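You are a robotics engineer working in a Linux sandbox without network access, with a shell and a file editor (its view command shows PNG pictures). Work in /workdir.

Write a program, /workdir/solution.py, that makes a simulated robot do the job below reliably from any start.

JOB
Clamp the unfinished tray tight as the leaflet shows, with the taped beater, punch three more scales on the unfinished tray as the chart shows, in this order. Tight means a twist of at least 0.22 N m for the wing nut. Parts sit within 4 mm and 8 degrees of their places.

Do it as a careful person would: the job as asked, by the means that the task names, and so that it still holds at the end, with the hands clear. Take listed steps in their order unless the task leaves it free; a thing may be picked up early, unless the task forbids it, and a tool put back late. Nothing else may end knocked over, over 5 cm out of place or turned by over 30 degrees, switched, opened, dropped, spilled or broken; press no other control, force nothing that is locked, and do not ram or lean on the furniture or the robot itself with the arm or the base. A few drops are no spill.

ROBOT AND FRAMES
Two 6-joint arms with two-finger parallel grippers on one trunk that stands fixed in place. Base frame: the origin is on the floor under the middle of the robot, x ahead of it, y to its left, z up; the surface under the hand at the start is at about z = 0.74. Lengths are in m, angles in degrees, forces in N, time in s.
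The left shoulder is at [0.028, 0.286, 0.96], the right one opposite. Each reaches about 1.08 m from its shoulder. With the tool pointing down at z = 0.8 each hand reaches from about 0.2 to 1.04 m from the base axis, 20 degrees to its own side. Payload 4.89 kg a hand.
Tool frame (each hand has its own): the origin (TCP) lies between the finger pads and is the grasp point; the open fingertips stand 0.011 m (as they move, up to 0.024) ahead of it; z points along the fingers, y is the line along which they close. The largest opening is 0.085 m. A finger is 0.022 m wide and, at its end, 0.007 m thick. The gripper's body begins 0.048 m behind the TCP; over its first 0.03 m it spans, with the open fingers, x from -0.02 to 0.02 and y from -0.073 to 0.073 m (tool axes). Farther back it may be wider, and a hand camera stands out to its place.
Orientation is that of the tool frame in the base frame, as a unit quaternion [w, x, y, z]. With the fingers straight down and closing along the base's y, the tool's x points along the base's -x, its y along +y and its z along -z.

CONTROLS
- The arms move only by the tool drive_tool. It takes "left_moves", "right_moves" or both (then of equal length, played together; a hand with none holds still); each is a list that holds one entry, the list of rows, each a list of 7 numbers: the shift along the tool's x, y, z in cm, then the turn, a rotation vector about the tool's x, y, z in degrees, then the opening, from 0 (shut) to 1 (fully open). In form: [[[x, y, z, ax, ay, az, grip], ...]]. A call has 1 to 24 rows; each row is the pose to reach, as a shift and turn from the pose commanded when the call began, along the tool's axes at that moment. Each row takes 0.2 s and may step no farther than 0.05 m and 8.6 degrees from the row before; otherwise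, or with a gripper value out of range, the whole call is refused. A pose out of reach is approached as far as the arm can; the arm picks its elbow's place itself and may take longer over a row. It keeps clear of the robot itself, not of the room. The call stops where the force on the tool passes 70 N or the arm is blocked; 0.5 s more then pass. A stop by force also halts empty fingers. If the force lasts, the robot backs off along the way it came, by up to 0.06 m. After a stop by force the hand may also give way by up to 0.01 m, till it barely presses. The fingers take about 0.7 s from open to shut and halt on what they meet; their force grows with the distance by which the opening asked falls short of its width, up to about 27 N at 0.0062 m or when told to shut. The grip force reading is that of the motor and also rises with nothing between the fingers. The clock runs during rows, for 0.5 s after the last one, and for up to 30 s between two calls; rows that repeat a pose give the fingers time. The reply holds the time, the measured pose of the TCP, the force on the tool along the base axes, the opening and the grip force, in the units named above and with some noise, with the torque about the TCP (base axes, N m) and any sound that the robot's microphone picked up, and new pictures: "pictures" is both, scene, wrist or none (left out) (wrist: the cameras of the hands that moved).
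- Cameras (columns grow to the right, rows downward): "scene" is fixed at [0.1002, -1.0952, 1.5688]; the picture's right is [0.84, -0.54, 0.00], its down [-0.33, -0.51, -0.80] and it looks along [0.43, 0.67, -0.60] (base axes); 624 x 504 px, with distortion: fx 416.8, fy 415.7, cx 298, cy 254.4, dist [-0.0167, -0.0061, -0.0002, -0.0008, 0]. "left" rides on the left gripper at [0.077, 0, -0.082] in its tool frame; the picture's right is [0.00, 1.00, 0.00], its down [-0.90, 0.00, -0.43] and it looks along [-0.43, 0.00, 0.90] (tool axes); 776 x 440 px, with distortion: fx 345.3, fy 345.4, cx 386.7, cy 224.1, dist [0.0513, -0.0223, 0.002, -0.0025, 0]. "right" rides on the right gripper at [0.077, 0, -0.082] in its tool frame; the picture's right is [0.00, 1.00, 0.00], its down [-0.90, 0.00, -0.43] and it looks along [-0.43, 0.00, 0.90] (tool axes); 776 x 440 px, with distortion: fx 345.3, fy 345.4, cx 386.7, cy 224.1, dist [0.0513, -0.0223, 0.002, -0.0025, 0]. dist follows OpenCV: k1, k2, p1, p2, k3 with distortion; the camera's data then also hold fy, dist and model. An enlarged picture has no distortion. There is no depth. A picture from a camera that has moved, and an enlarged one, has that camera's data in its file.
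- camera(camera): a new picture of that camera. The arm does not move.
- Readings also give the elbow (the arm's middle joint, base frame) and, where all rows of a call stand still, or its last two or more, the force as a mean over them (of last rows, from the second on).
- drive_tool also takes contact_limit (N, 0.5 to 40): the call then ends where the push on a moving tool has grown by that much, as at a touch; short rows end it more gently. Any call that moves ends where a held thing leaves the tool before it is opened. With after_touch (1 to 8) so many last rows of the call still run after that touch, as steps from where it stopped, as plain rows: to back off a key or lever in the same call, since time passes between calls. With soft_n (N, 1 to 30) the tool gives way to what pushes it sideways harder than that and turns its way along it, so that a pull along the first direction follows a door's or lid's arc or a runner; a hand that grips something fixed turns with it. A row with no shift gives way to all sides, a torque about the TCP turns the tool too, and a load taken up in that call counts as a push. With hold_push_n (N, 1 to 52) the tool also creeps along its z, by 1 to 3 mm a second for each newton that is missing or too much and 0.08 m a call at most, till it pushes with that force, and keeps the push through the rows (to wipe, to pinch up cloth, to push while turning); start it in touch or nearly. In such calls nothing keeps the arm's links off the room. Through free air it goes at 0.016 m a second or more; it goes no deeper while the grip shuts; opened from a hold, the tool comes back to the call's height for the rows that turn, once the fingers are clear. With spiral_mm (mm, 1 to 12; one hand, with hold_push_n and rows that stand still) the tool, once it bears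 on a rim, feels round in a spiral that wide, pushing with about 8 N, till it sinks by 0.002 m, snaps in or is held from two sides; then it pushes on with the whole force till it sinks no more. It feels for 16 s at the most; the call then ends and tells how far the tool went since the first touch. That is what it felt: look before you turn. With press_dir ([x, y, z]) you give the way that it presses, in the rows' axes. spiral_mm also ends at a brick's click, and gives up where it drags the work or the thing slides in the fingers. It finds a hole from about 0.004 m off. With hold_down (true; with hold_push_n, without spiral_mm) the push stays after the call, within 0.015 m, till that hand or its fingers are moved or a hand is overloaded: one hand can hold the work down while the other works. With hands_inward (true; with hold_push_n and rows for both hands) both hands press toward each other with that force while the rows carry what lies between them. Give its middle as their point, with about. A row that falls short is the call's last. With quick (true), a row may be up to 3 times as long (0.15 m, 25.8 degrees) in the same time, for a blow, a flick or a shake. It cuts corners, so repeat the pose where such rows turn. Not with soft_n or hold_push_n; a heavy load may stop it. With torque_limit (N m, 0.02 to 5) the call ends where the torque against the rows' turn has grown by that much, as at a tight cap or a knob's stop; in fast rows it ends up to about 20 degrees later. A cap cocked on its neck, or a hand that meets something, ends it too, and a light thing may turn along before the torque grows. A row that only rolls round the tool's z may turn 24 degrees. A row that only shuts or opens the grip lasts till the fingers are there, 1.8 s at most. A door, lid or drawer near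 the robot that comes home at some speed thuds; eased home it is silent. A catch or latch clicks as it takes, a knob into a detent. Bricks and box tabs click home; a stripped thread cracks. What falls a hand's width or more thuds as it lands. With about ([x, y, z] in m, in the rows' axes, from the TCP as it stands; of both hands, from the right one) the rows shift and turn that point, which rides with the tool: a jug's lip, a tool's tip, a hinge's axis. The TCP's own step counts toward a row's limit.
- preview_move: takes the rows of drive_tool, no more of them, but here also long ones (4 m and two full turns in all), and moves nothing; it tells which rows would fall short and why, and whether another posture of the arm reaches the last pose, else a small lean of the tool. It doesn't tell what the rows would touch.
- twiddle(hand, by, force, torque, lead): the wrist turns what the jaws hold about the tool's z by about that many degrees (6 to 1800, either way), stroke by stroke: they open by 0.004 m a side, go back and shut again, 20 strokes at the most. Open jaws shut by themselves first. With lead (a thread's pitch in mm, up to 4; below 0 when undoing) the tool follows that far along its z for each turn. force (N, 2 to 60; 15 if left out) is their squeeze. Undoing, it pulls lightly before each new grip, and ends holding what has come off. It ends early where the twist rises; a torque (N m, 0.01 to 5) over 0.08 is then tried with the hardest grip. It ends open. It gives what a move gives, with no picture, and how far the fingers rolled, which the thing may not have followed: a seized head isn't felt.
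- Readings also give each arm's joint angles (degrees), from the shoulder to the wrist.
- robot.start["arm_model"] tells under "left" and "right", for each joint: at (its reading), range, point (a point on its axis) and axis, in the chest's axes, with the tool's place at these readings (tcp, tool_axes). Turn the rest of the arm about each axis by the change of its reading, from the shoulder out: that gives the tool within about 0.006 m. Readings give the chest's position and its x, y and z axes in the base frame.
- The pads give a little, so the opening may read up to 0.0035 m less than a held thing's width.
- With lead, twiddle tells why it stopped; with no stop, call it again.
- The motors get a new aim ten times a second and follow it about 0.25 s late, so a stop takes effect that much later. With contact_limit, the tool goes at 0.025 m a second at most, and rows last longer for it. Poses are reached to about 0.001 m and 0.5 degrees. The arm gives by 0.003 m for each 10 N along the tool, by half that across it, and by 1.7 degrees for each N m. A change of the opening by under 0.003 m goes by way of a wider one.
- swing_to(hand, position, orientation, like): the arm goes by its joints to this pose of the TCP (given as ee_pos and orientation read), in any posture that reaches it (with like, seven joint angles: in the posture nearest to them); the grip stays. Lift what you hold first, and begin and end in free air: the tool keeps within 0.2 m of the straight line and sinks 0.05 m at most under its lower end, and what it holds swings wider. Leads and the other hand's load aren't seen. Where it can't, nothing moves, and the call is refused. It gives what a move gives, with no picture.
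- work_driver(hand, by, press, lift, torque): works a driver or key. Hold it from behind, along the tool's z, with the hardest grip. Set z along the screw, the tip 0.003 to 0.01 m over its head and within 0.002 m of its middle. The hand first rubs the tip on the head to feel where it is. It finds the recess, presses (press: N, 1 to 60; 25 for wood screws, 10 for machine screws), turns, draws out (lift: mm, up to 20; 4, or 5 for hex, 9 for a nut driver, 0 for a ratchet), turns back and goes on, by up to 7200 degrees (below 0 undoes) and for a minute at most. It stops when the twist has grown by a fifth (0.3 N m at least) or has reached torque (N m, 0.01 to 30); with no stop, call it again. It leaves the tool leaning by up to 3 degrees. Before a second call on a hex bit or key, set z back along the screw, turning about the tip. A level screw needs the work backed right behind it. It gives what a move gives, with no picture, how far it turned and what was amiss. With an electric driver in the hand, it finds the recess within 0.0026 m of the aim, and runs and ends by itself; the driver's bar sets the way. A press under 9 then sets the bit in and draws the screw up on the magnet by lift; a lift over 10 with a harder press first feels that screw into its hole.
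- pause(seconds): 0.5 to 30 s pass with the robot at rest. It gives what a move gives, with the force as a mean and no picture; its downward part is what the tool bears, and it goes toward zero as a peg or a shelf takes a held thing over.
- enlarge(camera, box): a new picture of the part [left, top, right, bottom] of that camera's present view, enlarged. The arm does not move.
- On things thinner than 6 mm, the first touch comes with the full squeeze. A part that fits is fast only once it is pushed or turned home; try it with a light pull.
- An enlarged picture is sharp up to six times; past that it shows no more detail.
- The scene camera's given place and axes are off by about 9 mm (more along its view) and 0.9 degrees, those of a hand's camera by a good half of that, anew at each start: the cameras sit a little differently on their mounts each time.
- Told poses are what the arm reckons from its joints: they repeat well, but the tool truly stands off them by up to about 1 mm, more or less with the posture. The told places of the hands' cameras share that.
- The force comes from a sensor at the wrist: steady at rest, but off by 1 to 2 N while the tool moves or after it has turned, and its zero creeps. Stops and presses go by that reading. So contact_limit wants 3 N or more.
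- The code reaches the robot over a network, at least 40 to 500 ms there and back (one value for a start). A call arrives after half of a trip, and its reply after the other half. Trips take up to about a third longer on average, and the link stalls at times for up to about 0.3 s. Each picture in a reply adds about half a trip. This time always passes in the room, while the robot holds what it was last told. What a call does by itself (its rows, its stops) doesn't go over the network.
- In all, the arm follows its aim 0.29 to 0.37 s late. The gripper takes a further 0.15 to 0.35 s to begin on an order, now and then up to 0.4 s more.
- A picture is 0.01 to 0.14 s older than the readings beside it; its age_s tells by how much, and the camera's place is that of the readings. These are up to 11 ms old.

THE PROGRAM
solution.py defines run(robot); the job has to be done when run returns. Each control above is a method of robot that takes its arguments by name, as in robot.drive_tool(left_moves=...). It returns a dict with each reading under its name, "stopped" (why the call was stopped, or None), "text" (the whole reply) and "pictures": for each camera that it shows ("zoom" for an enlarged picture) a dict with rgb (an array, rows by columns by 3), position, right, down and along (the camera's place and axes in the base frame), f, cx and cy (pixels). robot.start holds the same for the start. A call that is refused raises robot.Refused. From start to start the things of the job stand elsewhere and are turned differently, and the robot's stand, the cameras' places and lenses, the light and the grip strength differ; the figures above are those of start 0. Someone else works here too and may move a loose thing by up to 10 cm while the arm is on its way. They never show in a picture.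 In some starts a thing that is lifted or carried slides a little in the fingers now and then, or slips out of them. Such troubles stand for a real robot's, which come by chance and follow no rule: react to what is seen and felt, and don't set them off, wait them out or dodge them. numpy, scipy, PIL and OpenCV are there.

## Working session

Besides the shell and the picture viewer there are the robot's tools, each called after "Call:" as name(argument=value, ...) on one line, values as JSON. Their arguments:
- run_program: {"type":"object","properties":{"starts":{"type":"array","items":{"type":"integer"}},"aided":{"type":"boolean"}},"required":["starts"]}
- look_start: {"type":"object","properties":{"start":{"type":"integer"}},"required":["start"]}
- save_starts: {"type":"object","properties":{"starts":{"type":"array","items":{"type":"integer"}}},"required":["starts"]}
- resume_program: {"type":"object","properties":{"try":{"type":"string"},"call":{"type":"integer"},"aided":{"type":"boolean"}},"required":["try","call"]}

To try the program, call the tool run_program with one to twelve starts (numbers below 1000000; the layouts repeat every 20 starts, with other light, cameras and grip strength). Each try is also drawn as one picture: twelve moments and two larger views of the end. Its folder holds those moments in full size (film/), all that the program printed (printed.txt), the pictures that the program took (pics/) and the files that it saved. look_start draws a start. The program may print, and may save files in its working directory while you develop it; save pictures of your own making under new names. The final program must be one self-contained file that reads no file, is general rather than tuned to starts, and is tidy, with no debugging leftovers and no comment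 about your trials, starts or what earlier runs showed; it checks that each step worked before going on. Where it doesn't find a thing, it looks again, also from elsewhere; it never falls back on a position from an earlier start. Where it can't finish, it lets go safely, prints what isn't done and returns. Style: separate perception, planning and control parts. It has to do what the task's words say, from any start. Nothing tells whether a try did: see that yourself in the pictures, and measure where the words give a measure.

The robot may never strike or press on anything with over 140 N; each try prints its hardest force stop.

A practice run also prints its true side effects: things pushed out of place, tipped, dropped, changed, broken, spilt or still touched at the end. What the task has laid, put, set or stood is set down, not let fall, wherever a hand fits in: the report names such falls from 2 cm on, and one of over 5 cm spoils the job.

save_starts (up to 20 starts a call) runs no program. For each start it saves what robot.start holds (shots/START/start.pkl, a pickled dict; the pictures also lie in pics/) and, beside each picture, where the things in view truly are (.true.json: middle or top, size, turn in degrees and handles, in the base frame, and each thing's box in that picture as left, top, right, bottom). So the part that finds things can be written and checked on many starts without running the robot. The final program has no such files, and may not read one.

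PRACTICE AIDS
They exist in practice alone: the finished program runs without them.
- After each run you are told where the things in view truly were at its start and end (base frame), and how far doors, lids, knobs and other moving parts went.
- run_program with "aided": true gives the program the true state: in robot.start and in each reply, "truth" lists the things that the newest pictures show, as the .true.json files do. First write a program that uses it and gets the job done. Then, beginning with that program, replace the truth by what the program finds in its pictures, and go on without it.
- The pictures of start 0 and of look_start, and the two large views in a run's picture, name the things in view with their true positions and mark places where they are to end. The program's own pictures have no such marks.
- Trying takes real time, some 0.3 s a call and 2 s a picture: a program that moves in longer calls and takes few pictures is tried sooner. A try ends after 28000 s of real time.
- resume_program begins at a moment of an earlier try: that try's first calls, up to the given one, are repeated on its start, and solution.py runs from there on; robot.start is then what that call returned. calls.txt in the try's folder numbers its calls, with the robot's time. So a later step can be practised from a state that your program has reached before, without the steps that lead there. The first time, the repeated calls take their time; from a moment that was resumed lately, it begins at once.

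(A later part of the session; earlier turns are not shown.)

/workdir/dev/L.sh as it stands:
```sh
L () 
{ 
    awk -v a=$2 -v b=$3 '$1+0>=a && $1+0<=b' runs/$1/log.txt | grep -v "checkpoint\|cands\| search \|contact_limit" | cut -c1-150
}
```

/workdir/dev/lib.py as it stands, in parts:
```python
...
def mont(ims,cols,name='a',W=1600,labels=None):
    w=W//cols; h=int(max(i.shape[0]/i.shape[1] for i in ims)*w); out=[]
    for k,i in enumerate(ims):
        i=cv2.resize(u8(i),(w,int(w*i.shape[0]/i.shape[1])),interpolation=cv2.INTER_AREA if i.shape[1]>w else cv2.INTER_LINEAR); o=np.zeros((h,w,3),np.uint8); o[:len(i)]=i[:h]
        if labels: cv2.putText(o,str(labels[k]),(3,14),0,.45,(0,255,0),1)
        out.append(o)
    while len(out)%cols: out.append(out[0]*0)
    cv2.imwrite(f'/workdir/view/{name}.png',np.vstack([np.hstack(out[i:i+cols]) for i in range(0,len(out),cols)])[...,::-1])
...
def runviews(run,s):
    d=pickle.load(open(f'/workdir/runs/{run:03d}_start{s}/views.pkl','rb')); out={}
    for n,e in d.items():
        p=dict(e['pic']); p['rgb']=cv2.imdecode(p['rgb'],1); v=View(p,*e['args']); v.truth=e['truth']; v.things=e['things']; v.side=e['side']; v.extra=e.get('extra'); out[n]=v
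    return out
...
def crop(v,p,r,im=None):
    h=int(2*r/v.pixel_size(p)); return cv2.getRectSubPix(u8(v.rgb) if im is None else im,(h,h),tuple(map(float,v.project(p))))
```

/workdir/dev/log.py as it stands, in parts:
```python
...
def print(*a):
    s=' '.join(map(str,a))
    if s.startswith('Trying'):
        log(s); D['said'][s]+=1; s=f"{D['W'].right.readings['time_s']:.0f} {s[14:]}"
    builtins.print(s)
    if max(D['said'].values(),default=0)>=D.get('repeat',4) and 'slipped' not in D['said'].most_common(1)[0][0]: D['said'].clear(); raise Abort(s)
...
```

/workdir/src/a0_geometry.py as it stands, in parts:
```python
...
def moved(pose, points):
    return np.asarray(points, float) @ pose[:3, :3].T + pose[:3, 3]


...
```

```bash
cd /workdir; L(){ awk -v a=$2 -v b=$3 '$1+0>=a && $1+0<=b' runs/$1/log.txt | grep -v "checkpoint\|cands\| search \|contact_limit" | cut -c1-130; }; L 047_start69 985 1075; echo; L 047_start69 1470 1512; echo; L 047_start72 1610 1650; grep "70 N\|force on the tool pass\|blocked" runs/047_start72/log.txt | cut -c1-150
```

```text
 988.3   touch False left [-0.4 -0.3  0.4] F [-0.3  0.5 -0.4]
 989.6 take 357 punch (739.4,29.7,846.5 y179.5 t179.6) w 0.01 cost 0 
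 999.2  confirm 363 punch 1.00 (739.2,30.3,748.0 y-45.1 t0.5) err[ 0.5 -2.1 -0. ] yaw-0.1 tilt 0.5/2 
1003.4   touch False left [-0.2  0.3 -0.5] F [0.  0.  0.1]
1004.8 take 366 punch (732.4,36.9,814.5 y135.0 t125.7) w 0.0124 cost 0 
1006.9  load 368 punch slid [-0.1 -0.  -0.1] 0.0 err[ 0.3 -1.8 -0.1] yaw-0.0 tilt 0.7/2
1009.0  load 370 punch slid [ 0.  0. -0.] 0.0 err[ 0.4 -2.1 -0.2] yaw-0.0 tilt 0.7/2
1009.0  spin 370 45
1012.0  load 373 punch slid [0. 0. 0.] 0.0 err[ 0.6 -2.  -0. ] yaw44.4 tilt 0.3/2
1018.5   touch True left [ 0.2 -0.6  8.1] F [-0.4  0.1  0.5]
1021.5  confirm 378 punch 1.00 (739.8,30.0,748.0 y-0.5 t0.0) err[ 0.8 -2.   0. ] yaw44.5 tilt 0.0/2 
1021.5 put 378 (739.8,30.0,748.0 y-0.5 t0.0) 
1025.8  confirm 380 punch 1.00 (739.8,30.0,748.0 y-0.5 t0.0) err[ 0.8 -2.   0. ] yaw44.5 tilt 0.0/2 
1029.9   touch False left [0.  0.1 0.1] F [-0.1  0.2  0.1]
1031.4 take 383 punch (739.8,30.1,846.1 y179.2 t180.0) w 0.0104 cost 0 
1041.2  confirm 389 punch 0.94 (739.6,29.7,748.0 y-44.7 t0.1) err[-0.3 -2.3  0. ] yaw44.3 tilt 0.1/2 
1045.3   touch False left [-0.5 -0.2  0.1] F [0.2 0.1 0.1]
1046.6 take 392 punch (732.2,36.5,815.1 y135.8 t125.3) w 0.0124 cost 0 
1048.7  load 394 punch slid [-0.2  0.  -0.1] 0.0 err[ 0.7 -1.3  0.9] yaw44.3 tilt 0.1/1
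1050.8  load 396 punch slid [ 0.1 -0.   0.1] 0.0 err[ 0.9 -1.5  0.4] yaw44.3 tilt 0.1/1
1050.8  spin 396 -45
1053.8  load 399 punch slid [-0.1  0.  -0.1] 0.0 err[ 0.5 -1.1  0.5] yaw-0.2 tilt 0.1/1
1060.3   touch True left [0.1 0.  8.3] F [0.2 0.4 0.5]
1063.4  confirm 404 punch 0.99 (739.8,30.0,748.0 y-90.9 t0.0) err[-0.2 -2.   0. ] yaw-0.9 tilt 0.0/3 
1063.4 put 404 (739.8,30.0,748.0 y-90.9 t0.0) 
1066.5  confirm 406 punch 1.00 (739.8,30.0,748.0 y-90.9 t0.0) err[-0.2 -2.   0. ] yaw-0.9 tilt 0.0/3 
1070.6   touch False left [-0.2 -0.2 -0.3] F [-0.1 -0.2  0. ]
1071.9 take 409 punch (739.6,29.8,845.8 y133.9 t179.7) w 0.0104 cost 0 

1473.4   touch True left [ 0.1 -0.1 47.8] F [0.6 0.4 1.5]
1492.1   touch True left [ 0.5 -0.4 46.1] F [ 2.2 -0.4  1.7]
1510.5   touch True left [-0.4 -0.8 42.5] F [0.1 0.5 1.8]
1510.5 put 629 (739.8,30.0,748.0 y-90.5 t0.0) !the punch does not go down into its place
1510.5 Trying again: the punch does not go down into its place.

1616.5   touch True left [-0.2 -0.1 15.7] F [ 0.3 -0.6  1.3]
1616.5    call 504 ['hold_push_n', 'spiral_mm', 'press_dir'] stopped in row 2 (left hand): it sank and bears again, or is held fro
1625.8   touch True left [ 0.   0.1 15.7] F [ 0.5 -0.1  0.8]
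1645.2   touch True left [ 0.1  0.1 15.8] F [0.  0.3 0.5]
1645.2 put 507 (739.2,80.2,748.0 y179.9 t0.0) !the punch does not go down into its place
1645.2 Trying again: the punch does not go down into its place.
1649.0  load 510 punch slid [-0.1 -0.  -0.1] 0.0 err[-1.6  1.   8.4] yaw-0.0 tilt 0.1/2
 489.5    call 166 [] stopped in row 4 (right hand): the force on the tool passed its limit at 70 N (the readings are from after the 
 491.2    call 167 [] stopped in row 4 (right hand): the force on the tool passed its limit at 70 N (the readings are from after the 
 493.1    call 168 [] stopped in row 4 (right hand): the force on the tool passed its limit at 71 N (the readings are from after the 
```

```bash
cd /workdir; . dev/L.sh; L 047_start69 1400 1475; echo; L 047_start72 1480 1617; echo;  L 047_start72 420 500; cd dev; cat > t25.py <<'E'
from lib import *
V=runviews(47,69); ims=[]
for n in (368,370,394,396):
    v=V[n]; p=[t[1] for t in v.things if t[0]=='punch'][0]; ims.append(crop(v,moved(p,.016*Z),.022))
V2=runviews(47,73); N=[n for n in V2 if V2[n].extra and 'spin' in V2[n].extra]
for n in (N[0]-2,N[0],N[1]-2,N[1]):
    v=V2[n]; p=[t[1] for t in v.things if t[0]=='punch'][0]; ims.append(crop(v,moved(p,.016*Z),.022)); print(v.extra)
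mont(ims,4)
E
python t25.py
```

```text
1418.8  inspect 609 punch 0.73 (628.5,-76.6,806.4 y-13.7 t93.4) err[-0.  -1.2  2.5] yaw-89.7 tilt 93.4/90 
1434.5  confirm 613 punch 0.69 (624.2,-73.4,806.4 y-14.6 t93.4) err[-4.2  2.7  2.5] yaw-90.6 tilt 93.4/90 
1438.8   touch False left [ 0.  -0.2  0.2] F [0.1 0.  0. ]
1440.1 take 616 punch (554.6,-55.5,823.1 y165.6 t145.0) w 0.0124 cost 0 
1451.8  load 621 punch slid [0. 0. 0.] 0.0 err[-1.1  1.8  4.5] yaw44.5 tilt 0.3/3
1454.9   touch True left [-0.2  0.  49.9] F [-0.1 -0.2  0. ]
1473.4   touch True left [ 0.1 -0.1 47.8] F [0.6 0.4 1.5]

1491.2  inspect 461 punch 0.78 (639.9,-23.4,801.6 y175.0 t90.0) err[ 0.1 -0.2  0.6] yaw91.0 tilt 90.0/90 
1507.8  confirm 464 punch 0.49 (639.9,-23.4,801.6 y175.0 t90.0) err[ 0.1 -0.2  0.6] yaw91.0 tilt 90.0/90 
1513.3   touch False left [-0.4 -0.2  0.3] F [-0.2 -1.2 -0.3]
1515.1 take 467 punch (563.7,-16.9,823.6 y175.0 t139.8) w 0.0126 cost 0 
1526.7  load 472 punch slid [0. 0. 0.] 0.0 err[-0.3 -0.6  0.8] yaw45.1 tilt 0.2/1
1534.5   touch True left [0.6 0.  9.3] F [ 0.1 -0.7  0.6]
1538.4  confirm 477 punch 0.35 (739.2,80.2,748.0 y-135.0 t0.0) err[-1.8  0.2  0. ] yaw45.0 tilt 0.0/2 !the punch is no longer where it was
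1538.4 put 477 (739.2,80.2,748.0 y-135.0 t0.0) !the punch is no longer where it was
1538.4 Trying again: the punch is no longer where it was.
1559.0  inspect 484 punch 1.00 (739.2,80.2,748.0 y-45.0 t0.0) err[-1.8  0.2  0. ] yaw135.0 tilt 0.0/2 
1573.3  confirm 489 punch 0.67 (739.2,80.2,748.0 y-45.0 t0.0) err[-1.8  0.2  0. ] yaw135.0 tilt 0.0/2 
1578.8   touch False left [0.2 0.4 0.7] F [-0.4 -0.6 -0.5]
1580.5 take 492 punch (732.4,87.4,815.6 y135.4 t125.3) w 0.0126 cost 0 
1582.9  load 494 punch slid [-6.4 -0.  -4.5] 0.0 err[-1.8  1.1  8.3] yaw135.1 tilt 0.0/2
1585.9  load 496 punch slid [0. 0. 0.] 0.0 err[-1.7  1.3  7.5] yaw135.0 tilt 0.0/2
1585.9  spin 496 -135
1589.9  load 499 punch slid [ 0.  0. -0.] 0.0 err[-0.9  1.   8.4] yaw0.5 tilt 0.0/2
1597.2   touch True left [ 0.3 -0.2 15.8] F [ 1.  -0.4  0.7]
1616.5   touch True left [-0.2 -0.1 15.7] F [ 0.3 -0.6  1.3]
1616.5    call 504 ['hold_push_n', 'spiral_mm', 'press_dir'] stopped in row 2 (left hand): it sank and bears again, or is held from two sides; the com

 430.4  confirm 141 strap 0.87 (631.0,-369.1,752.0 y-24.8 t90.0) err[-0.5  0.5  0. ] yaw0.2 tilt 90.0/90 
 435.9   touch False left [ 0.1 -0.4  0.2] F [0.3 0.2 0.3]
 438.4 take 144 strap (623.4,-385.8,762.7 y-115.0 t129.8) w 0.0659 cost 5 
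 449.7  load 149 strap slid [-0.4 -0.3 -0.3] 0.0 err[ 0.6 -0.4 -0.9] yaw-0.1 tilt 0.2/180
 454.8   touch True left [ 0.5 -0.3  9.9] F [ 0.   0.6 -0.4]
 458.6  confirm 154 strap 0.98 (639.7,-379.6,740.0 y-90.2 t0.0) err[-0.3  0.4  0. ] yaw-0.2 tilt 0.0/180 
 458.6 put 154 (640.0,-380.0,740.0 y-90.0 t0.0) 
 465.8  confirm 156 strap 0.98 (639.0,-379.5,740.0 y-90.2 t0.0) err[-1.   0.5  0. ] yaw-0.2 tilt 0.0/180 
 471.5   touch False left [-0.7 -0.2 -0.2] F [ 0.6 -0.8  0.3]
 473.4 take 159 strap (638.5,-379.7,766.5 y-90.2 t179.8) w 0.0241 cost 0 
 482.4  load 163 strap slid [-0.7  0.2  7.5] 0.1 err[ 0.2  0.4 -1.4] yaw-0.2 tilt 0.2/180
 489.5   touch !the strap has turned in the fingers left [ 3.  -0.2 10.7] F [ 2.9 -1.8 -1.9]
 489.5 put 165 (554.9,98.6,827.0 y-90.1 t0.0) !the strap has turned in the fingers
 489.5 Trying again: the strap has turned in the fingers.
 489.5    call 166 [] stopped in row 4 (right hand): the force on the tool passed its limit at 70 N (the readings are from after the 
 491.2    call 167 [] stopped in row 4 (right hand): the force on the tool passed its limit at 70 N (the readings are from after the 
 493.1    call 168 [] stopped in row 4 (right hand): the force on the tool passed its limit at 71 N (the readings are from after the 
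 496.7   touch True left [  0.    0.  128.3] F [2.5 1.9 0.3]
None
{'spin': 0}
None
{'spin': 180}
```

View /workdir/view/a.png

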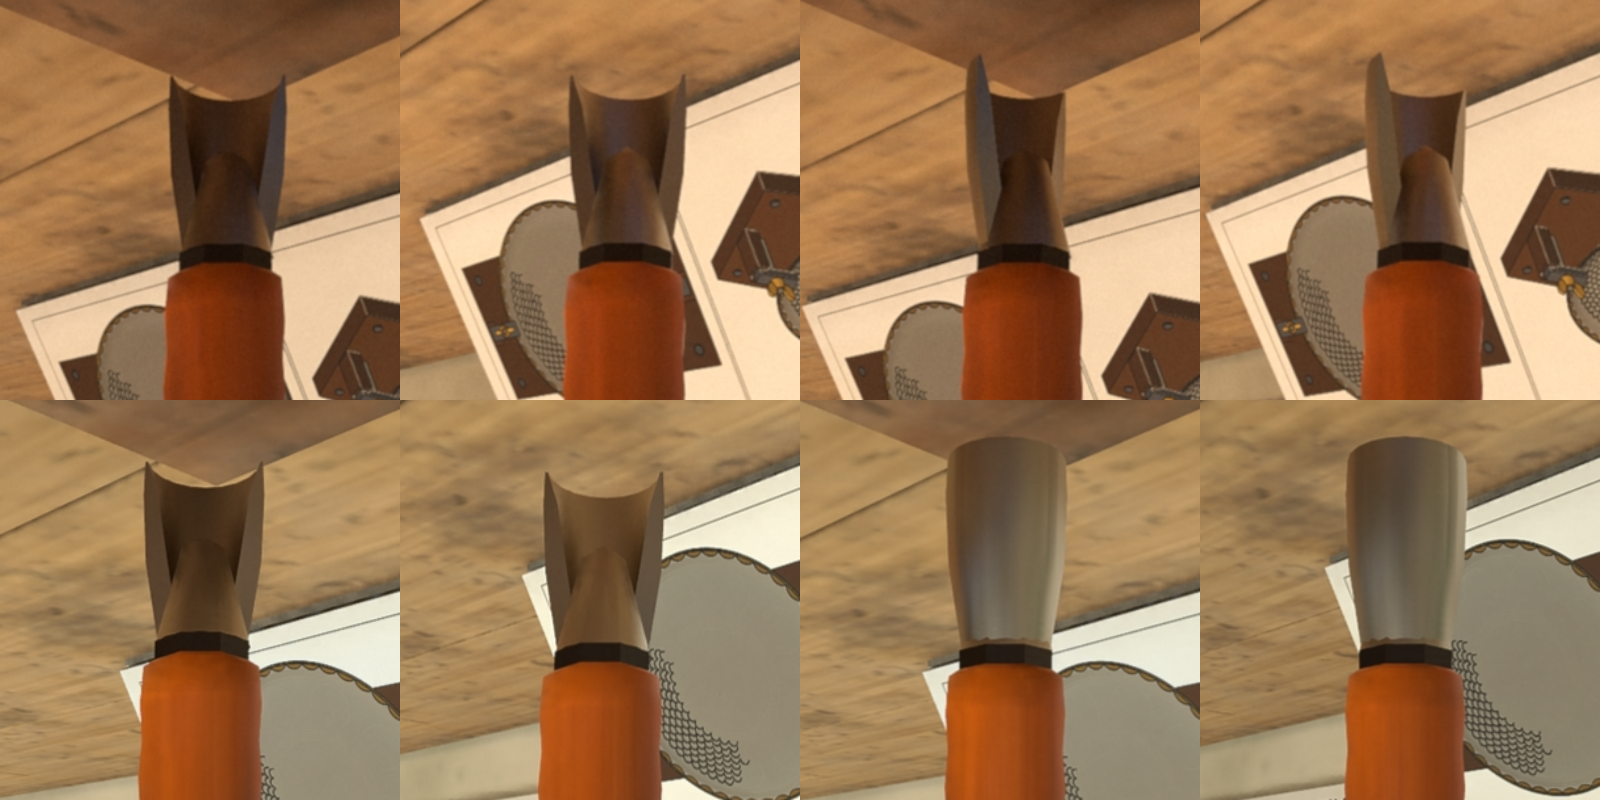

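```bash
cd /workdir; ls; wc -l src/*.py; cat build.sh; cat dev/L.sh
```

```text
build.sh
dev
pics
runs
shots
solution.py
src
start0
view
   110 src/a0_geometry.py
    74 src/a1_sizes.py
   209 src/b0_view.py
   129 src/b1_fit.py
    64 src/b2_shapes.py
   137 src/b3_find.py
   129 src/b3_small.py
   164 src/b4_bench.py
   128 src/b5_read.py
   127 src/b6_cuts.py
    88 src/c0_kin.py
   269 src/c2_plan.py
   112 src/d0_hand.py
   285 src/d1_skills.py
   155 src/d2_clamp.py
   235 src/d3_punch.py
    34 src/d9_job.py
  2449 total
#!/bin/bash
# build.sh [final | extra.py ...]
cd /workdir
if [ "$1" = final ]; then cat src/*.py > solution.py; else cat src/*.py dev/log.py "$@" > solution.py; fi
python -c "import ast;ast.parse(open('/workdir/solution.py').read())"; python -m pyflakes solution.py 2>/dev/null | grep -v redefinition; wc -l solution.py
L () 
{ 
    awk -v a=$2 -v b=$3 '$1+0>=a && $1+0<=b' runs/$1/log.txt | grep -v "checkpoint\|cands\| search \|contact_limit" | cut -c1-150
}
```

```bash
cd /workdir; cat src/a0_geometry.py src/a1_sizes.py
```

```text
"""Clamp the tray as the leaflet shows, then punch three scales as the chart shows.

The file has four parts: geometry and the sizes of the things, perception (pictures to poses),
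planning (grasps and routes that keep clear of the room), and control (hands, skills, the job).
Lengths are in m and angles in degrees; a pose is a 4 x 4 matrix in the base frame.
"""
import contextlib
import copy
import functools
import itertools
from collections import namedtuple

import cv2
import numpy as np
from numpy.lib.stride_tricks import sliding_window_view
from scipy.ndimage import map_coordinates, minimum_filter1d
from scipy.optimize import least_squares
from scipy.spatial.distance import cdist
from scipy.spatial.transform import Rotation

# ======================================================================================
# Geometry
# ======================================================================================

X, Y, Z = np.eye(3)
DOWN = np.diag([-1.0, 1.0, -1.0, 1.0])


def unit(v):
    return v / np.maximum(np.linalg.norm(v, axis=-1, keepdims=True), 1e-12)


def wrap(angle, period=360.0):
    return (angle + period / 2) % period - period / 2


def heading(angle):
    """The level unit vector(s) at this angle from the x axis."""
    a = np.radians(angle)
    return np.stack([np.cos(a), np.sin(a), np.zeros_like(a)], -1)


def bearing(v):
    return float(np.degrees(np.arctan2(v[1], v[0])))


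def shift(*offset):
    pose = np.eye(4)
    pose[:3, 3] = np.hstack(offset)
    return pose


def turn(axis, angle):
    pose = np.eye(4)
    pose[:3, :3] = cv2.Rodrigues(np.asarray(axis, float) * np.radians(angle))[0]
    return pose


def screw(motion):
    """The pose that six numbers stand for: a shift, and a rotation vector in radians."""
    return shift(motion[:3]) @ turn(motion[3:], np.degrees(1.0))


def inverse(pose):
    return np.linalg.inv(pose)


def moved(pose, points):
    return np.asarray(points, float) @ pose[:3, :3].T + pose[:3, 3]


def place_of(pose):
    return pose[:3, 3].copy()


def yaw_of(pose):
    return bearing(pose[:3, 0])


def tilt_of(pose):
    return float(np.degrees(np.arccos(np.clip(pose[2, 2], -1, 1))))


def turn_of(pose):
    return Rotation.from_matrix(pose[:3, :3]).as_rotvec(degrees=True)


def apart(a, b):
    """Distance and angle between two poses."""
    return np.linalg.norm(a[:3, 3] - b[:3, 3]), np.linalg.norm(turn_of(inverse(a) @ b))


def is_near(a, b, distance, angle):
    gap, twist = apart(a, b)
    return gap <= distance and twist <= angle


def level_gap(a, b):
    return float(np.hypot(a[0] - b[0], a[1] - b[1]))


def raised(pose, height):
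    return shift(0, 0, height) @ pose


def hand_pose(place, yaw=0.0, lean=0.0):
    """A tool pose with the fingers down, then leant so that they point toward the yaw."""
    return shift(place) @ turn(Z, yaw) @ turn(Y, -lean) @ DOWN


def box(x, y, z):
    """The corners of a box that spans the given ranges."""
    return np.array(list(itertools.product(x, y, z)), float)


def arc(radius, z, angles=np.linspace(-60, 60, 9)):
    return radius * heading(angles) + z * Z


def ring(radius, z, count=24):
    return arc(radius, z, np.arange(count) * 360.0 / count)


# ---- The hand -------------------------------------------------------------------------

FULL_OPENING = 0.085
CAMERA = shift(0.077, 0, -0.082) @ turn(Z, 90) @ turn(X, -25.52)


def tip_reach(opening):
    """How far the fingertips stand ahead of the TCP."""
    return np.sqrt(0.057 ** 2 - (opening / 2 - 0.006) ** 2) - 0.0327


def finger_solids(opening):
    """The corners of the pads, backings, knuckles and links in the tool's frame."""
    half, tip = opening / 2, tip_reach(opening)
    one = [box((-0.011, 0.011), (half, half + 0.008), (tip - 0.038, tip)),
           box((-0.008, 0.008), (half + 0.008, half + 0.016), (tip - 0.040, tip - 0.007)),
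           box((-0.015, 0.015), (half + 0.006, half + 0.028), (tip - 0.052, tip - 0.035)),
           np.vstack([box((-0.020, 0.020), (half + 0.002, half + 0.031), (tip - 0.051,)),
                      box((-0.020, 0.020), (0.007, 0.063 + 0.22 * half), (-0.090, -0.075))])]
    return one + [corners * [1, -1, 1] for corners in one]


# ---- The things: each has its own frame, with the origin in the middle of its foot -----

TABLE = 0.740
BOARD_HALF, BOARD_TOP = (0.109, 0.217), 0.030
STUD_Y, STUD_TOP, HEEL_Y, HEEL_TOP = 0.179, 0.1207, 0.205, 0.087
BLOCK_HALF, BLOCK_TOP, HOLE_FLOOR = 0.032, 0.045, 0.008
PAD_OUTER, PAD_INNER, PAD_TOP = 0.0915, 0.041, 0.014
TRAY_RADIUS, TRAY_TOP = 0.161, 0.042
STRAP_HALF, STRAP_TOP = (0.033, 0.012), 0.012
NUT_SPAN, NUT_TOP = 0.046, 0.0265
BEATER_HALF, BEATER_TOP = (0.179, 0.0235), 0.030
PUNCH_LENGTH, SLEEVE_RADIUS = 0.096, 0.0066

SCALE_RADIUS, FIELD_BEARING = 0.0064, 25.4
ROW_RADII = 0.0754 + 0.0078 * np.arange(8)
ROW_SLOTS = (36, 40, 43, 47, 51, 55, 59, 62)
FIELD_SPANS = ((-5, 5), (-6, 5), (-7, 6), (-8, 7), (-8, 7), (-10, 7), (-10, 8), (-11, 8))


def tray_height(radius):
    """The height of the tray's inner face over its foot."""
    return np.interp(radius, [0.105, 0.110, 0.115, 0.120, 0.125, 0.130, 0.1426, 0.148, 0.159],
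                     [0.011, 0.0119, 0.0129, 0.0142, 0.0159, 0.0182, 0.0267, 0.0327, 0.042])


def on_tray(points):
    return np.c_[points[:, :2], tray_height(np.hypot(points[:, 0], points[:, 1]))]


def slot_pose(row, index):
    """A scale's place in the tray's frame, x toward the rim. The index falls clockwise."""
    angle = FIELD_BEARING + (index + row % 2 / 2) * 360.0 / ROW_SLOTS[row]
    return turn(Z, angle) @ shift(ROW_RADII[row], 0, tray_height(ROW_RADII[row]))


def scale_arc(slot, count=9, half_angle=75):
    return on_tray(moved(slot, SCALE_RADIUS * heading(np.linspace(-half_angle, half_angle, count))))
```

```bash
cd /workdir; cat src/c2_plan.py
```

```text
# ---- Routes ---------------------------------------------------------------------------

TRAVEL_ROOM, HOVER = 0.02, 0.055


def hand_balls(opening):
    """Fingers, camera, plug and wrist as points and balls (x, y, z, radius) in the tool's frame."""
    half, tip = opening / 2, tip_reach(opening)
    stations = (-0.07, tip - 0.047, tip - 0.006, tip)
    points = [lattice(((0.03, 0.093), (-0.013, 0.013), (-0.108, -0.082)), (6, 3, 3)),
              lattice(((-0.055, -0.03), (-0.02, 0.02), (-0.11, -0.07)), (3, 4, 4)), ring(0.0375, -0.085)]
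    for z in tip - np.array([0, 6, 11, 17, 23, 29, 38, 47, 57, 68, 80, 92, 110]) / 1000:
        wide = np.interp(z, stations, (0.02, 0.0145, 0.011, 0.011))
        outer = np.interp(z, stations, (0.063 + 0.22 * half, half + 0.0315, half + 0.0135, half + 0.008))
        finger = lattice(((-wide, wide), (half if z > -0.046 else 0.007, outer), (z, z)), (4, 5, 1))
        points += [finger, finger * [1, -1, 1]]
    return np.vstack([as_balls(np.vstack(points)), (0, 0, -0.12, 0.0375)])


def arm_bulk(arm, pose, load):
    """An arm with its hand and load as a few balls, for the other arm to keep clear of."""
    hand = np.array([(0, 0, 0, 0.035), (0, 0, -0.035, 0.045), (0, 0, -0.08, 0.06), (0.077, 0, -0.09, 0.025)])
    held = [as_balls(moved(load.pose, load.skin[::7]))] if load else []
    return np.vstack([arm.balls(pose) + [0, 0, 0, 0.03], (*arm.base, 0.11), moved_balls(pose, hand), *held])


def room_at(bench, arm, pose, balls, without=(), sink=0.0):
    """The least room round the arm and these balls of the tool; below zero if the pose is out of reach."""
    if arm.slack(pose) < 0:
        return -1.0
    placed = moved_balls(pose, balls)
    whole = np.vstack([placed, arm.balls(pose)]) - [0, 0, sink, 0]
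    return min(bench.room(whole, without), arm.own_room(pose, placed[::4]))


def plan_route(bench, arm, start, goal, balls, centre=0 * Z):
    """Way points to the goal: up, across at the lowest height that is clear, and down. None if none."""
    def clear(poses):
        return all(room_at(bench, arm, pose, balls, sink=0.015) > TRAVEL_ROOM for pose in poses)

    def detour(ends, outward, straighten):
        poses = arm.glide(*ends, centre=centre)
        middle = poses[(len(poses) - 1) // 2]
        if straighten:
            middle = hand_pose(place_of(middle), arm.attitude(middle)[2])
        return [ends[0], shift(outward * heading(bearing(place_of(middle) - arm.base))) @ middle, ends[1]]

    lowest = min(start[2, 3], goal[2, 3])
    for straighten, outward in itertools.product((False,) if centre.any() else (False, True), (0, 0.1, 0.2, -0.1)):
        for level in np.arange(lowest, max(lowest + 0.1, TABLE + 0.42), 0.025):
            way = [raised(end, max(0.0, level - end[2, 3])) for end in (start, goal)]
            if not clear(way):
                continue
            way = detour(way, outward, straighten) if outward or straighten else way
            poses = [pose for a, b in zip(way, way[1:]) for pose in arm.glide(a, b, 0.025, centre)]
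            if min(map(arm.slack, poses)) >= 0 and clear(poses[::4]) and clear(poses):
                return way + [goal]
    return None


# ---- Grasps ---------------------------------------------------------------------------

Grasp = namedtuple("Grasp", "pose width opening cost give", defaults=(0, 0.006))
LOOSE = 15

# Pinches as (point, closing axis, width): those to work with, and makeshift ones to lay a thing aside.
PINCHES = {
    "pad": [(0.066 * way + PAD_TOP / 2 * Z, way, 0.051) for way in heading(np.arange(0.0, 360, 45))],
    "strap": [(STRAP_TOP / 2 * Z, Y, 0.024)],
    "nut": [(0.021 * Z, X, 0.0455)],
    "beater": [(BEATER_TOP / 2 * Z - 0.02 * X, Y, 0.047)],
    "punch": [(0.058 * Z, Y, 0.0122)],
}
MAKESHIFTS = {
    "strap": [(STRAP_TOP / 2 * Z, X, 0.066)] + [(STRAP_TOP / 2 * Z + x * X, Y, 0.024) for x in (-0.024, 0.024)],
    "nut": [(0.027 * Z + x * X, Y, 0.0056) for x in (-0.021, 0.021)] + [(0.008 * Z, Y, 0.019)],
    "punch": [(z * Z, Y, 0.0122) for z in (0.032, 0.045, 0.072, 0.085)],
    "beater": [(BEATER_TOP / 2 * Z + x * X, unit(Y + slope * Z), 0.047 + 0.02 * abs(slope))
               for x in (0.02, -0.01, 0.05) for slope in (0, -0.25, 0.25)]
              + [(BEATER_TOP / 2 * Z + 0.02 * X, Z, 0.030)],
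}
HANDY_YAWS = {"beater": (-45, 0, 45), "tray": (-135, -90), "punch": (90, -90)}


def pinch_pose(point, closing, lean, width, floor):
    """The tool pose that pinches this point from above, with the fingertips just off the floor."""
    along = moved(turn(closing, lean), unit(closing * closing[2] - Z))
    pose = np.eye(4)
    pose[:3, :3] = np.c_[np.cross(closing, along), closing, along]
    corner = 0.011 * abs(pose[2, 0]) + width / 2 * abs(closing[2])
    depth = min(0.015, (point[2] - floor - 0.0025 - corner) / -along[2])
    return shift(point + (depth - tip_reach(width)) * along) @ pose


def lowest(thing, pose):
    corners = np.vstack([corners for corners, _ in SHAPES["nut"].solids]) if thing.kind == "nut" else thing.skin
    return moved(pose, corners)[:, 2].min()


def grasps(thing, makeshift=False):
    """The ways to take hold of a thing as it lies, each with the tool's pose in the thing's frame."""
    if thing.kind == "tray":
        for angle, roll in itertools.product(np.arange(0.0, 360, 10), (90, -90)):
            rim = hand_pose(0.150 * heading(angle) + 0.036 * Z, angle + 180, 58) @ turn(Z, roll)
            yield Grasp(rim @ shift(0, 0, 0.0125), 0.006, 0.017)
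        return
    floor = lowest(thing, thing.pose)
    most = 30 if makeshift else 10 if thing.kind == "beater" else 20
    leans = range(-most, most + 1, 10) if tilt_of(thing.pose) < 20 else range(-60, 61, 5)
    pinches = [(*pinch, 0) for pinch in PINCHES[thing.kind]]
    pinches += [(*pinch, 5) for pinch in MAKESHIFTS.get(thing.kind, ()) if makeshift]
    for (point, axis, width, cost), flip in itertools.product(pinches, (1, -1)):
        closing = flip * thing.pose[:3, :3] @ axis
        if abs(closing[2]) > 0.7 or (thing.kind == "beater" and flip < 0 and not makeshift):
            continue
        for lean in leans:
            pose = inverse(thing.pose) @ pinch_pose(moved(thing.pose, point), closing, lean, width, floor)
            yield Grasp(pose, width, min(width + 0.018, FULL_OPENING), cost)
            yield Grasp(pose, width, width + 0.008, cost + 2)
    if makeshift and thing.kind in SMALL:
        yield from loose_grasps(thing, floor)


def loose_grasps(thing, floor):
    """Grasps from any side, for a small part in a tight place. It turns as the fingers shut on it."""
    skin = moved(thing.pose, thing.skin) - thing.middle()
    for closing, lean in itertools.product(heading(np.arange(0.0, 360, 15)), (0, 20, 35, 50, 62)):
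        span = np.ptp(skin[abs(skin @ np.cross(closing, Z)) < 0.014 + lean / 1500] @ closing)
        if span + 0.008 <= FULL_OPENING:
            pose = pinch_pose(thing.middle(), closing, lean, max(span - 0.02, 0.012), floor)
            yield Grasp(inverse(thing.pose) @ pose, span, span + 0.008, LOOSE, span - 0.003)


def backed(pose, distance, straight=False):
    """A grasp drawn back out of its grip: along the fingers, or as nearly upward as they allow."""
    closing = pose[:3, 1]
    return shift(distance * (-pose[:3, 2] if straight else unit(Z - closing * closing[2]))) @ pose


def strain(arm, pose):
    """How awkward a pose is for the arm: much lean, a wound wrist, joints near their limits."""
    slack = min(arm.slack(pose), arm.slack(raised(backed(pose, 0.05), 0.05)))
    if slack < 1:
        return np.inf
    return (180 - tilt_of(pose)) / 10 + max(0.0, 20 - slack) / 6 + abs(arm.posture(pose)[0][5]) / 120


def lane(pose, straight):
    """The way from a grasp to free air."""
    poses = [backed(pose, distance, straight) for distance in (0, 0.015, 0.03, HOVER)]
    return poses + [raised(poses[-1], 0.025), raised(poses[-1], 0.05)]


def lane_room(bench, arm, grasp, place, thing):
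    """The least room round the open hand on its lane, with the thing where it lies or at a goal."""
    least, balls = np.inf, hand_balls(grasp.opening)
    for pose in lane(place @ grasp.pose, place is thing.pose and lies_loose(thing.kind, place)):
        least = min(least, room_at(bench, arm, pose, balls, (thing,)))
        if least < 0:
            break
    return least


def comes_free(bench, thing, grasp):
    """Whether a small part that is drawn out along the lane gets past all that is beside and over it."""
    skin = moved_balls(inverse(grasp.pose), as_balls(thing.skin))
    rooms = [bench.room(moved_balls(pose, skin), (thing,)) for pose in lane(thing.pose @ grasp.pose, True)]
    return min(rooms[1:3]) > min(rooms[0], -0.003) and min(rooms[3:]) > 0.001


def plan_transfer(bench, arm, thing, goals, makeshift=False):
    """The easiest grasp that serves to take a thing and to set it at one of the goals: (grasp, goal)."""
    options, rooms = [], {}

    def room(grasp, place):
        if (id(grasp), id(place)) not in rooms:
            rooms[id(grasp), id(place)] = lane_room(bench, arm, grasp, place, thing)
        return rooms[id(grasp), id(place)]

    for grasp in list(grasps(thing, makeshift)):
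        failures = sum(is_near(thing.pose @ grasp.pose, failed, 0.03, 25) for failed in thing.failed_grasps)
        cost = grasp.cost + strain(arm, thing.pose @ grasp.pose) + (4 * failures if failures < 2 else np.inf)
        if cost < np.inf and room(grasp, thing.pose) > 0:
            if thing.kind not in SMALL or comes_free(bench, thing, grasp):
                options += [(cost + strain(arm, goal @ grasp.pose) + apart(thing.pose, goal)[1] / 180, grasp, goal)
                            for goal in goals]
    options = sorted((option for option in options if option[0] < np.inf), key=lambda option: option[0])
    for wanted, extra_cost in ((0.008, 4), (0.004, np.inf), (0.0015, np.inf if makeshift else 0)):
        for cost, grasp, goal in options:
            if cost - options[0][0] < extra_cost and room(grasp, thing.pose) > wanted < room(grasp, goal):
                if plan_carry(bench, arm, thing, grasp, goal):
                    return grasp, goal
                rooms[id(grasp), id(goal)] = -1.0
    return None


def loaded_balls(thing, hold, width):
    return np.vstack([hand_balls(width), as_balls(moved(hold, thing.skin))])


def plan_carry(bench, arm, thing, grasp, goal):
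    hold = inverse(grasp.pose)
    return plan_route(bench.after({thing: None}), arm, thing.pose @ grasp.pose, goal @ grasp.pose,
                      loaded_balls(thing, hold, grasp.width), place_of(hold))


def any_yaw(pose, step=30):
    return [pose @ turn(Z, yaw) for yaw in range(0, 360, step)]


def free_spots(benches, thing, size):
    """Places on the table with room for this size on each of these benches, the near and wide ones first."""
    spots = Grid(*BENCH, 0.03).points(TABLE).reshape(-1, 3)
    rooms = [benches[0].from_edge(spots), benches[0].fronts.min() - 0.015 - spots[:, 0]]
    rooms += [bench.gaps(spots + height * Z, (thing,)) for bench in benches for height in (0.005, 0.07)]
    room = np.min(rooms, 0) - size
    costs = np.linalg.norm(spots - thing.middle(), axis=1) - 4 * np.minimum(room, 0.09)
    return [shift(spots[k]) for k in np.argsort(costs) if room[k] > 0.04]


def aside_goals(benches, thing, lying=UPRIGHT):
    """Poses on free spots of the table for a thing that is to lie in this way."""
    handy = lying is RESTS.get(thing.kind, [UPRIGHT])[0] and thing.kind in HANDY_YAWS
    lying = shift(-moved(lying, thing.skin).mean(0)) @ lying
    lying = raised(lying, -lowest(thing, lying))
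    spots = free_spots(benches, thing, np.ptp(thing.skin, axis=0).max() / 2)[:40:13]
    return [spot @ turn(Z, yaw) @ lying
            for spot in spots for yaw in (HANDY_YAWS[thing.kind] if handy else range(0, 360, 45))]


def dumping_poses(bench, thing, tool):
    """Tool poses that bring a held thing's middle onto free spots of the table. The punch is laid flat."""
    tips = [turn(tool[:3, 1], angle) for angle in ((90, -90) if is_standing(thing.kind, thing.pose) else (0,))]
    tool = max((tip @ shift(-thing.middle()) @ tool for tip in tips), key=tilt_of)
    spots = free_spots([bench], thing, np.ptp(thing.skin, axis=0).max() / 2)[::5]
    return [spot @ turn(Z, yaw) @ tool for spot in spots for yaw in (0, -50, 50, -100, 100, -150, 150)]


def spots_near(bench, thing, pose):
    """This place on the table and places up to 3 cm beside it, as far as they are free."""
    spots = [pose @ shift(0, offset, 0) for offset in (0, 0.01, -0.01, 0.02, -0.02, 0.03, -0.03)]
    return [spot for spot in spots if bench.from_edge(place_of(spot))[0] > 0.015
            and bench.gaps(moved(spot, thing.skin), (thing,)).min() > -0.003]


def entry_height(bench, thing, goal):
    """How far over its goal a thing is still well clear of all that it has to pass on its way down."""
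    skin = moved_balls(goal, as_balls(thing.skin))
    heights = np.arange(0.008, 0.2, 0.003)
    return next((height for height in heights if bench.room(skin + [0, 0, height, 0], (thing,)) > 0.02), 0.2)


def viewpoints(target, distance, yaw):
    """Tool poses from which the hand's camera looks at the target from about this side."""
    for extra, pitch in itertools.product((0, 25, -25), (25, 10, 40, -10, 52)):
        yield hand_pose(target, yaw + extra, pitch - 25.5) @ shift(-moved(CAMERA, distance * Z))


def search_places(bench, thing):
    """Where to look for a lost thing, and how far round: its last place, under the tray's rim, the whole table."""
    last, tray = thing.middle(), bench.one("tray")
    spots = Grid(bench.board[:2, 3] - (0.08, 0.9), bench.board[:2, 3] + (0.3, 0.3), 0.28).xy.reshape(-1, 2)
    places = [(np.r_[spot, bench.ground(spot) + 0.03], 0.21) for spot in (last[:2], *spots[bench.from_edge(spots) > 0.05])]
    if thing.kind in SMALL:
        places += [(np.r_[spot, bench.ground(spot, (tray,)) + 0.01], 0.11)
                   for spot in (place_of(tray.pose) + ring(0.14, 0, 6))[:, :2]]
    return sorted(places, key=lambda place: level_gap(place[0], last))
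```

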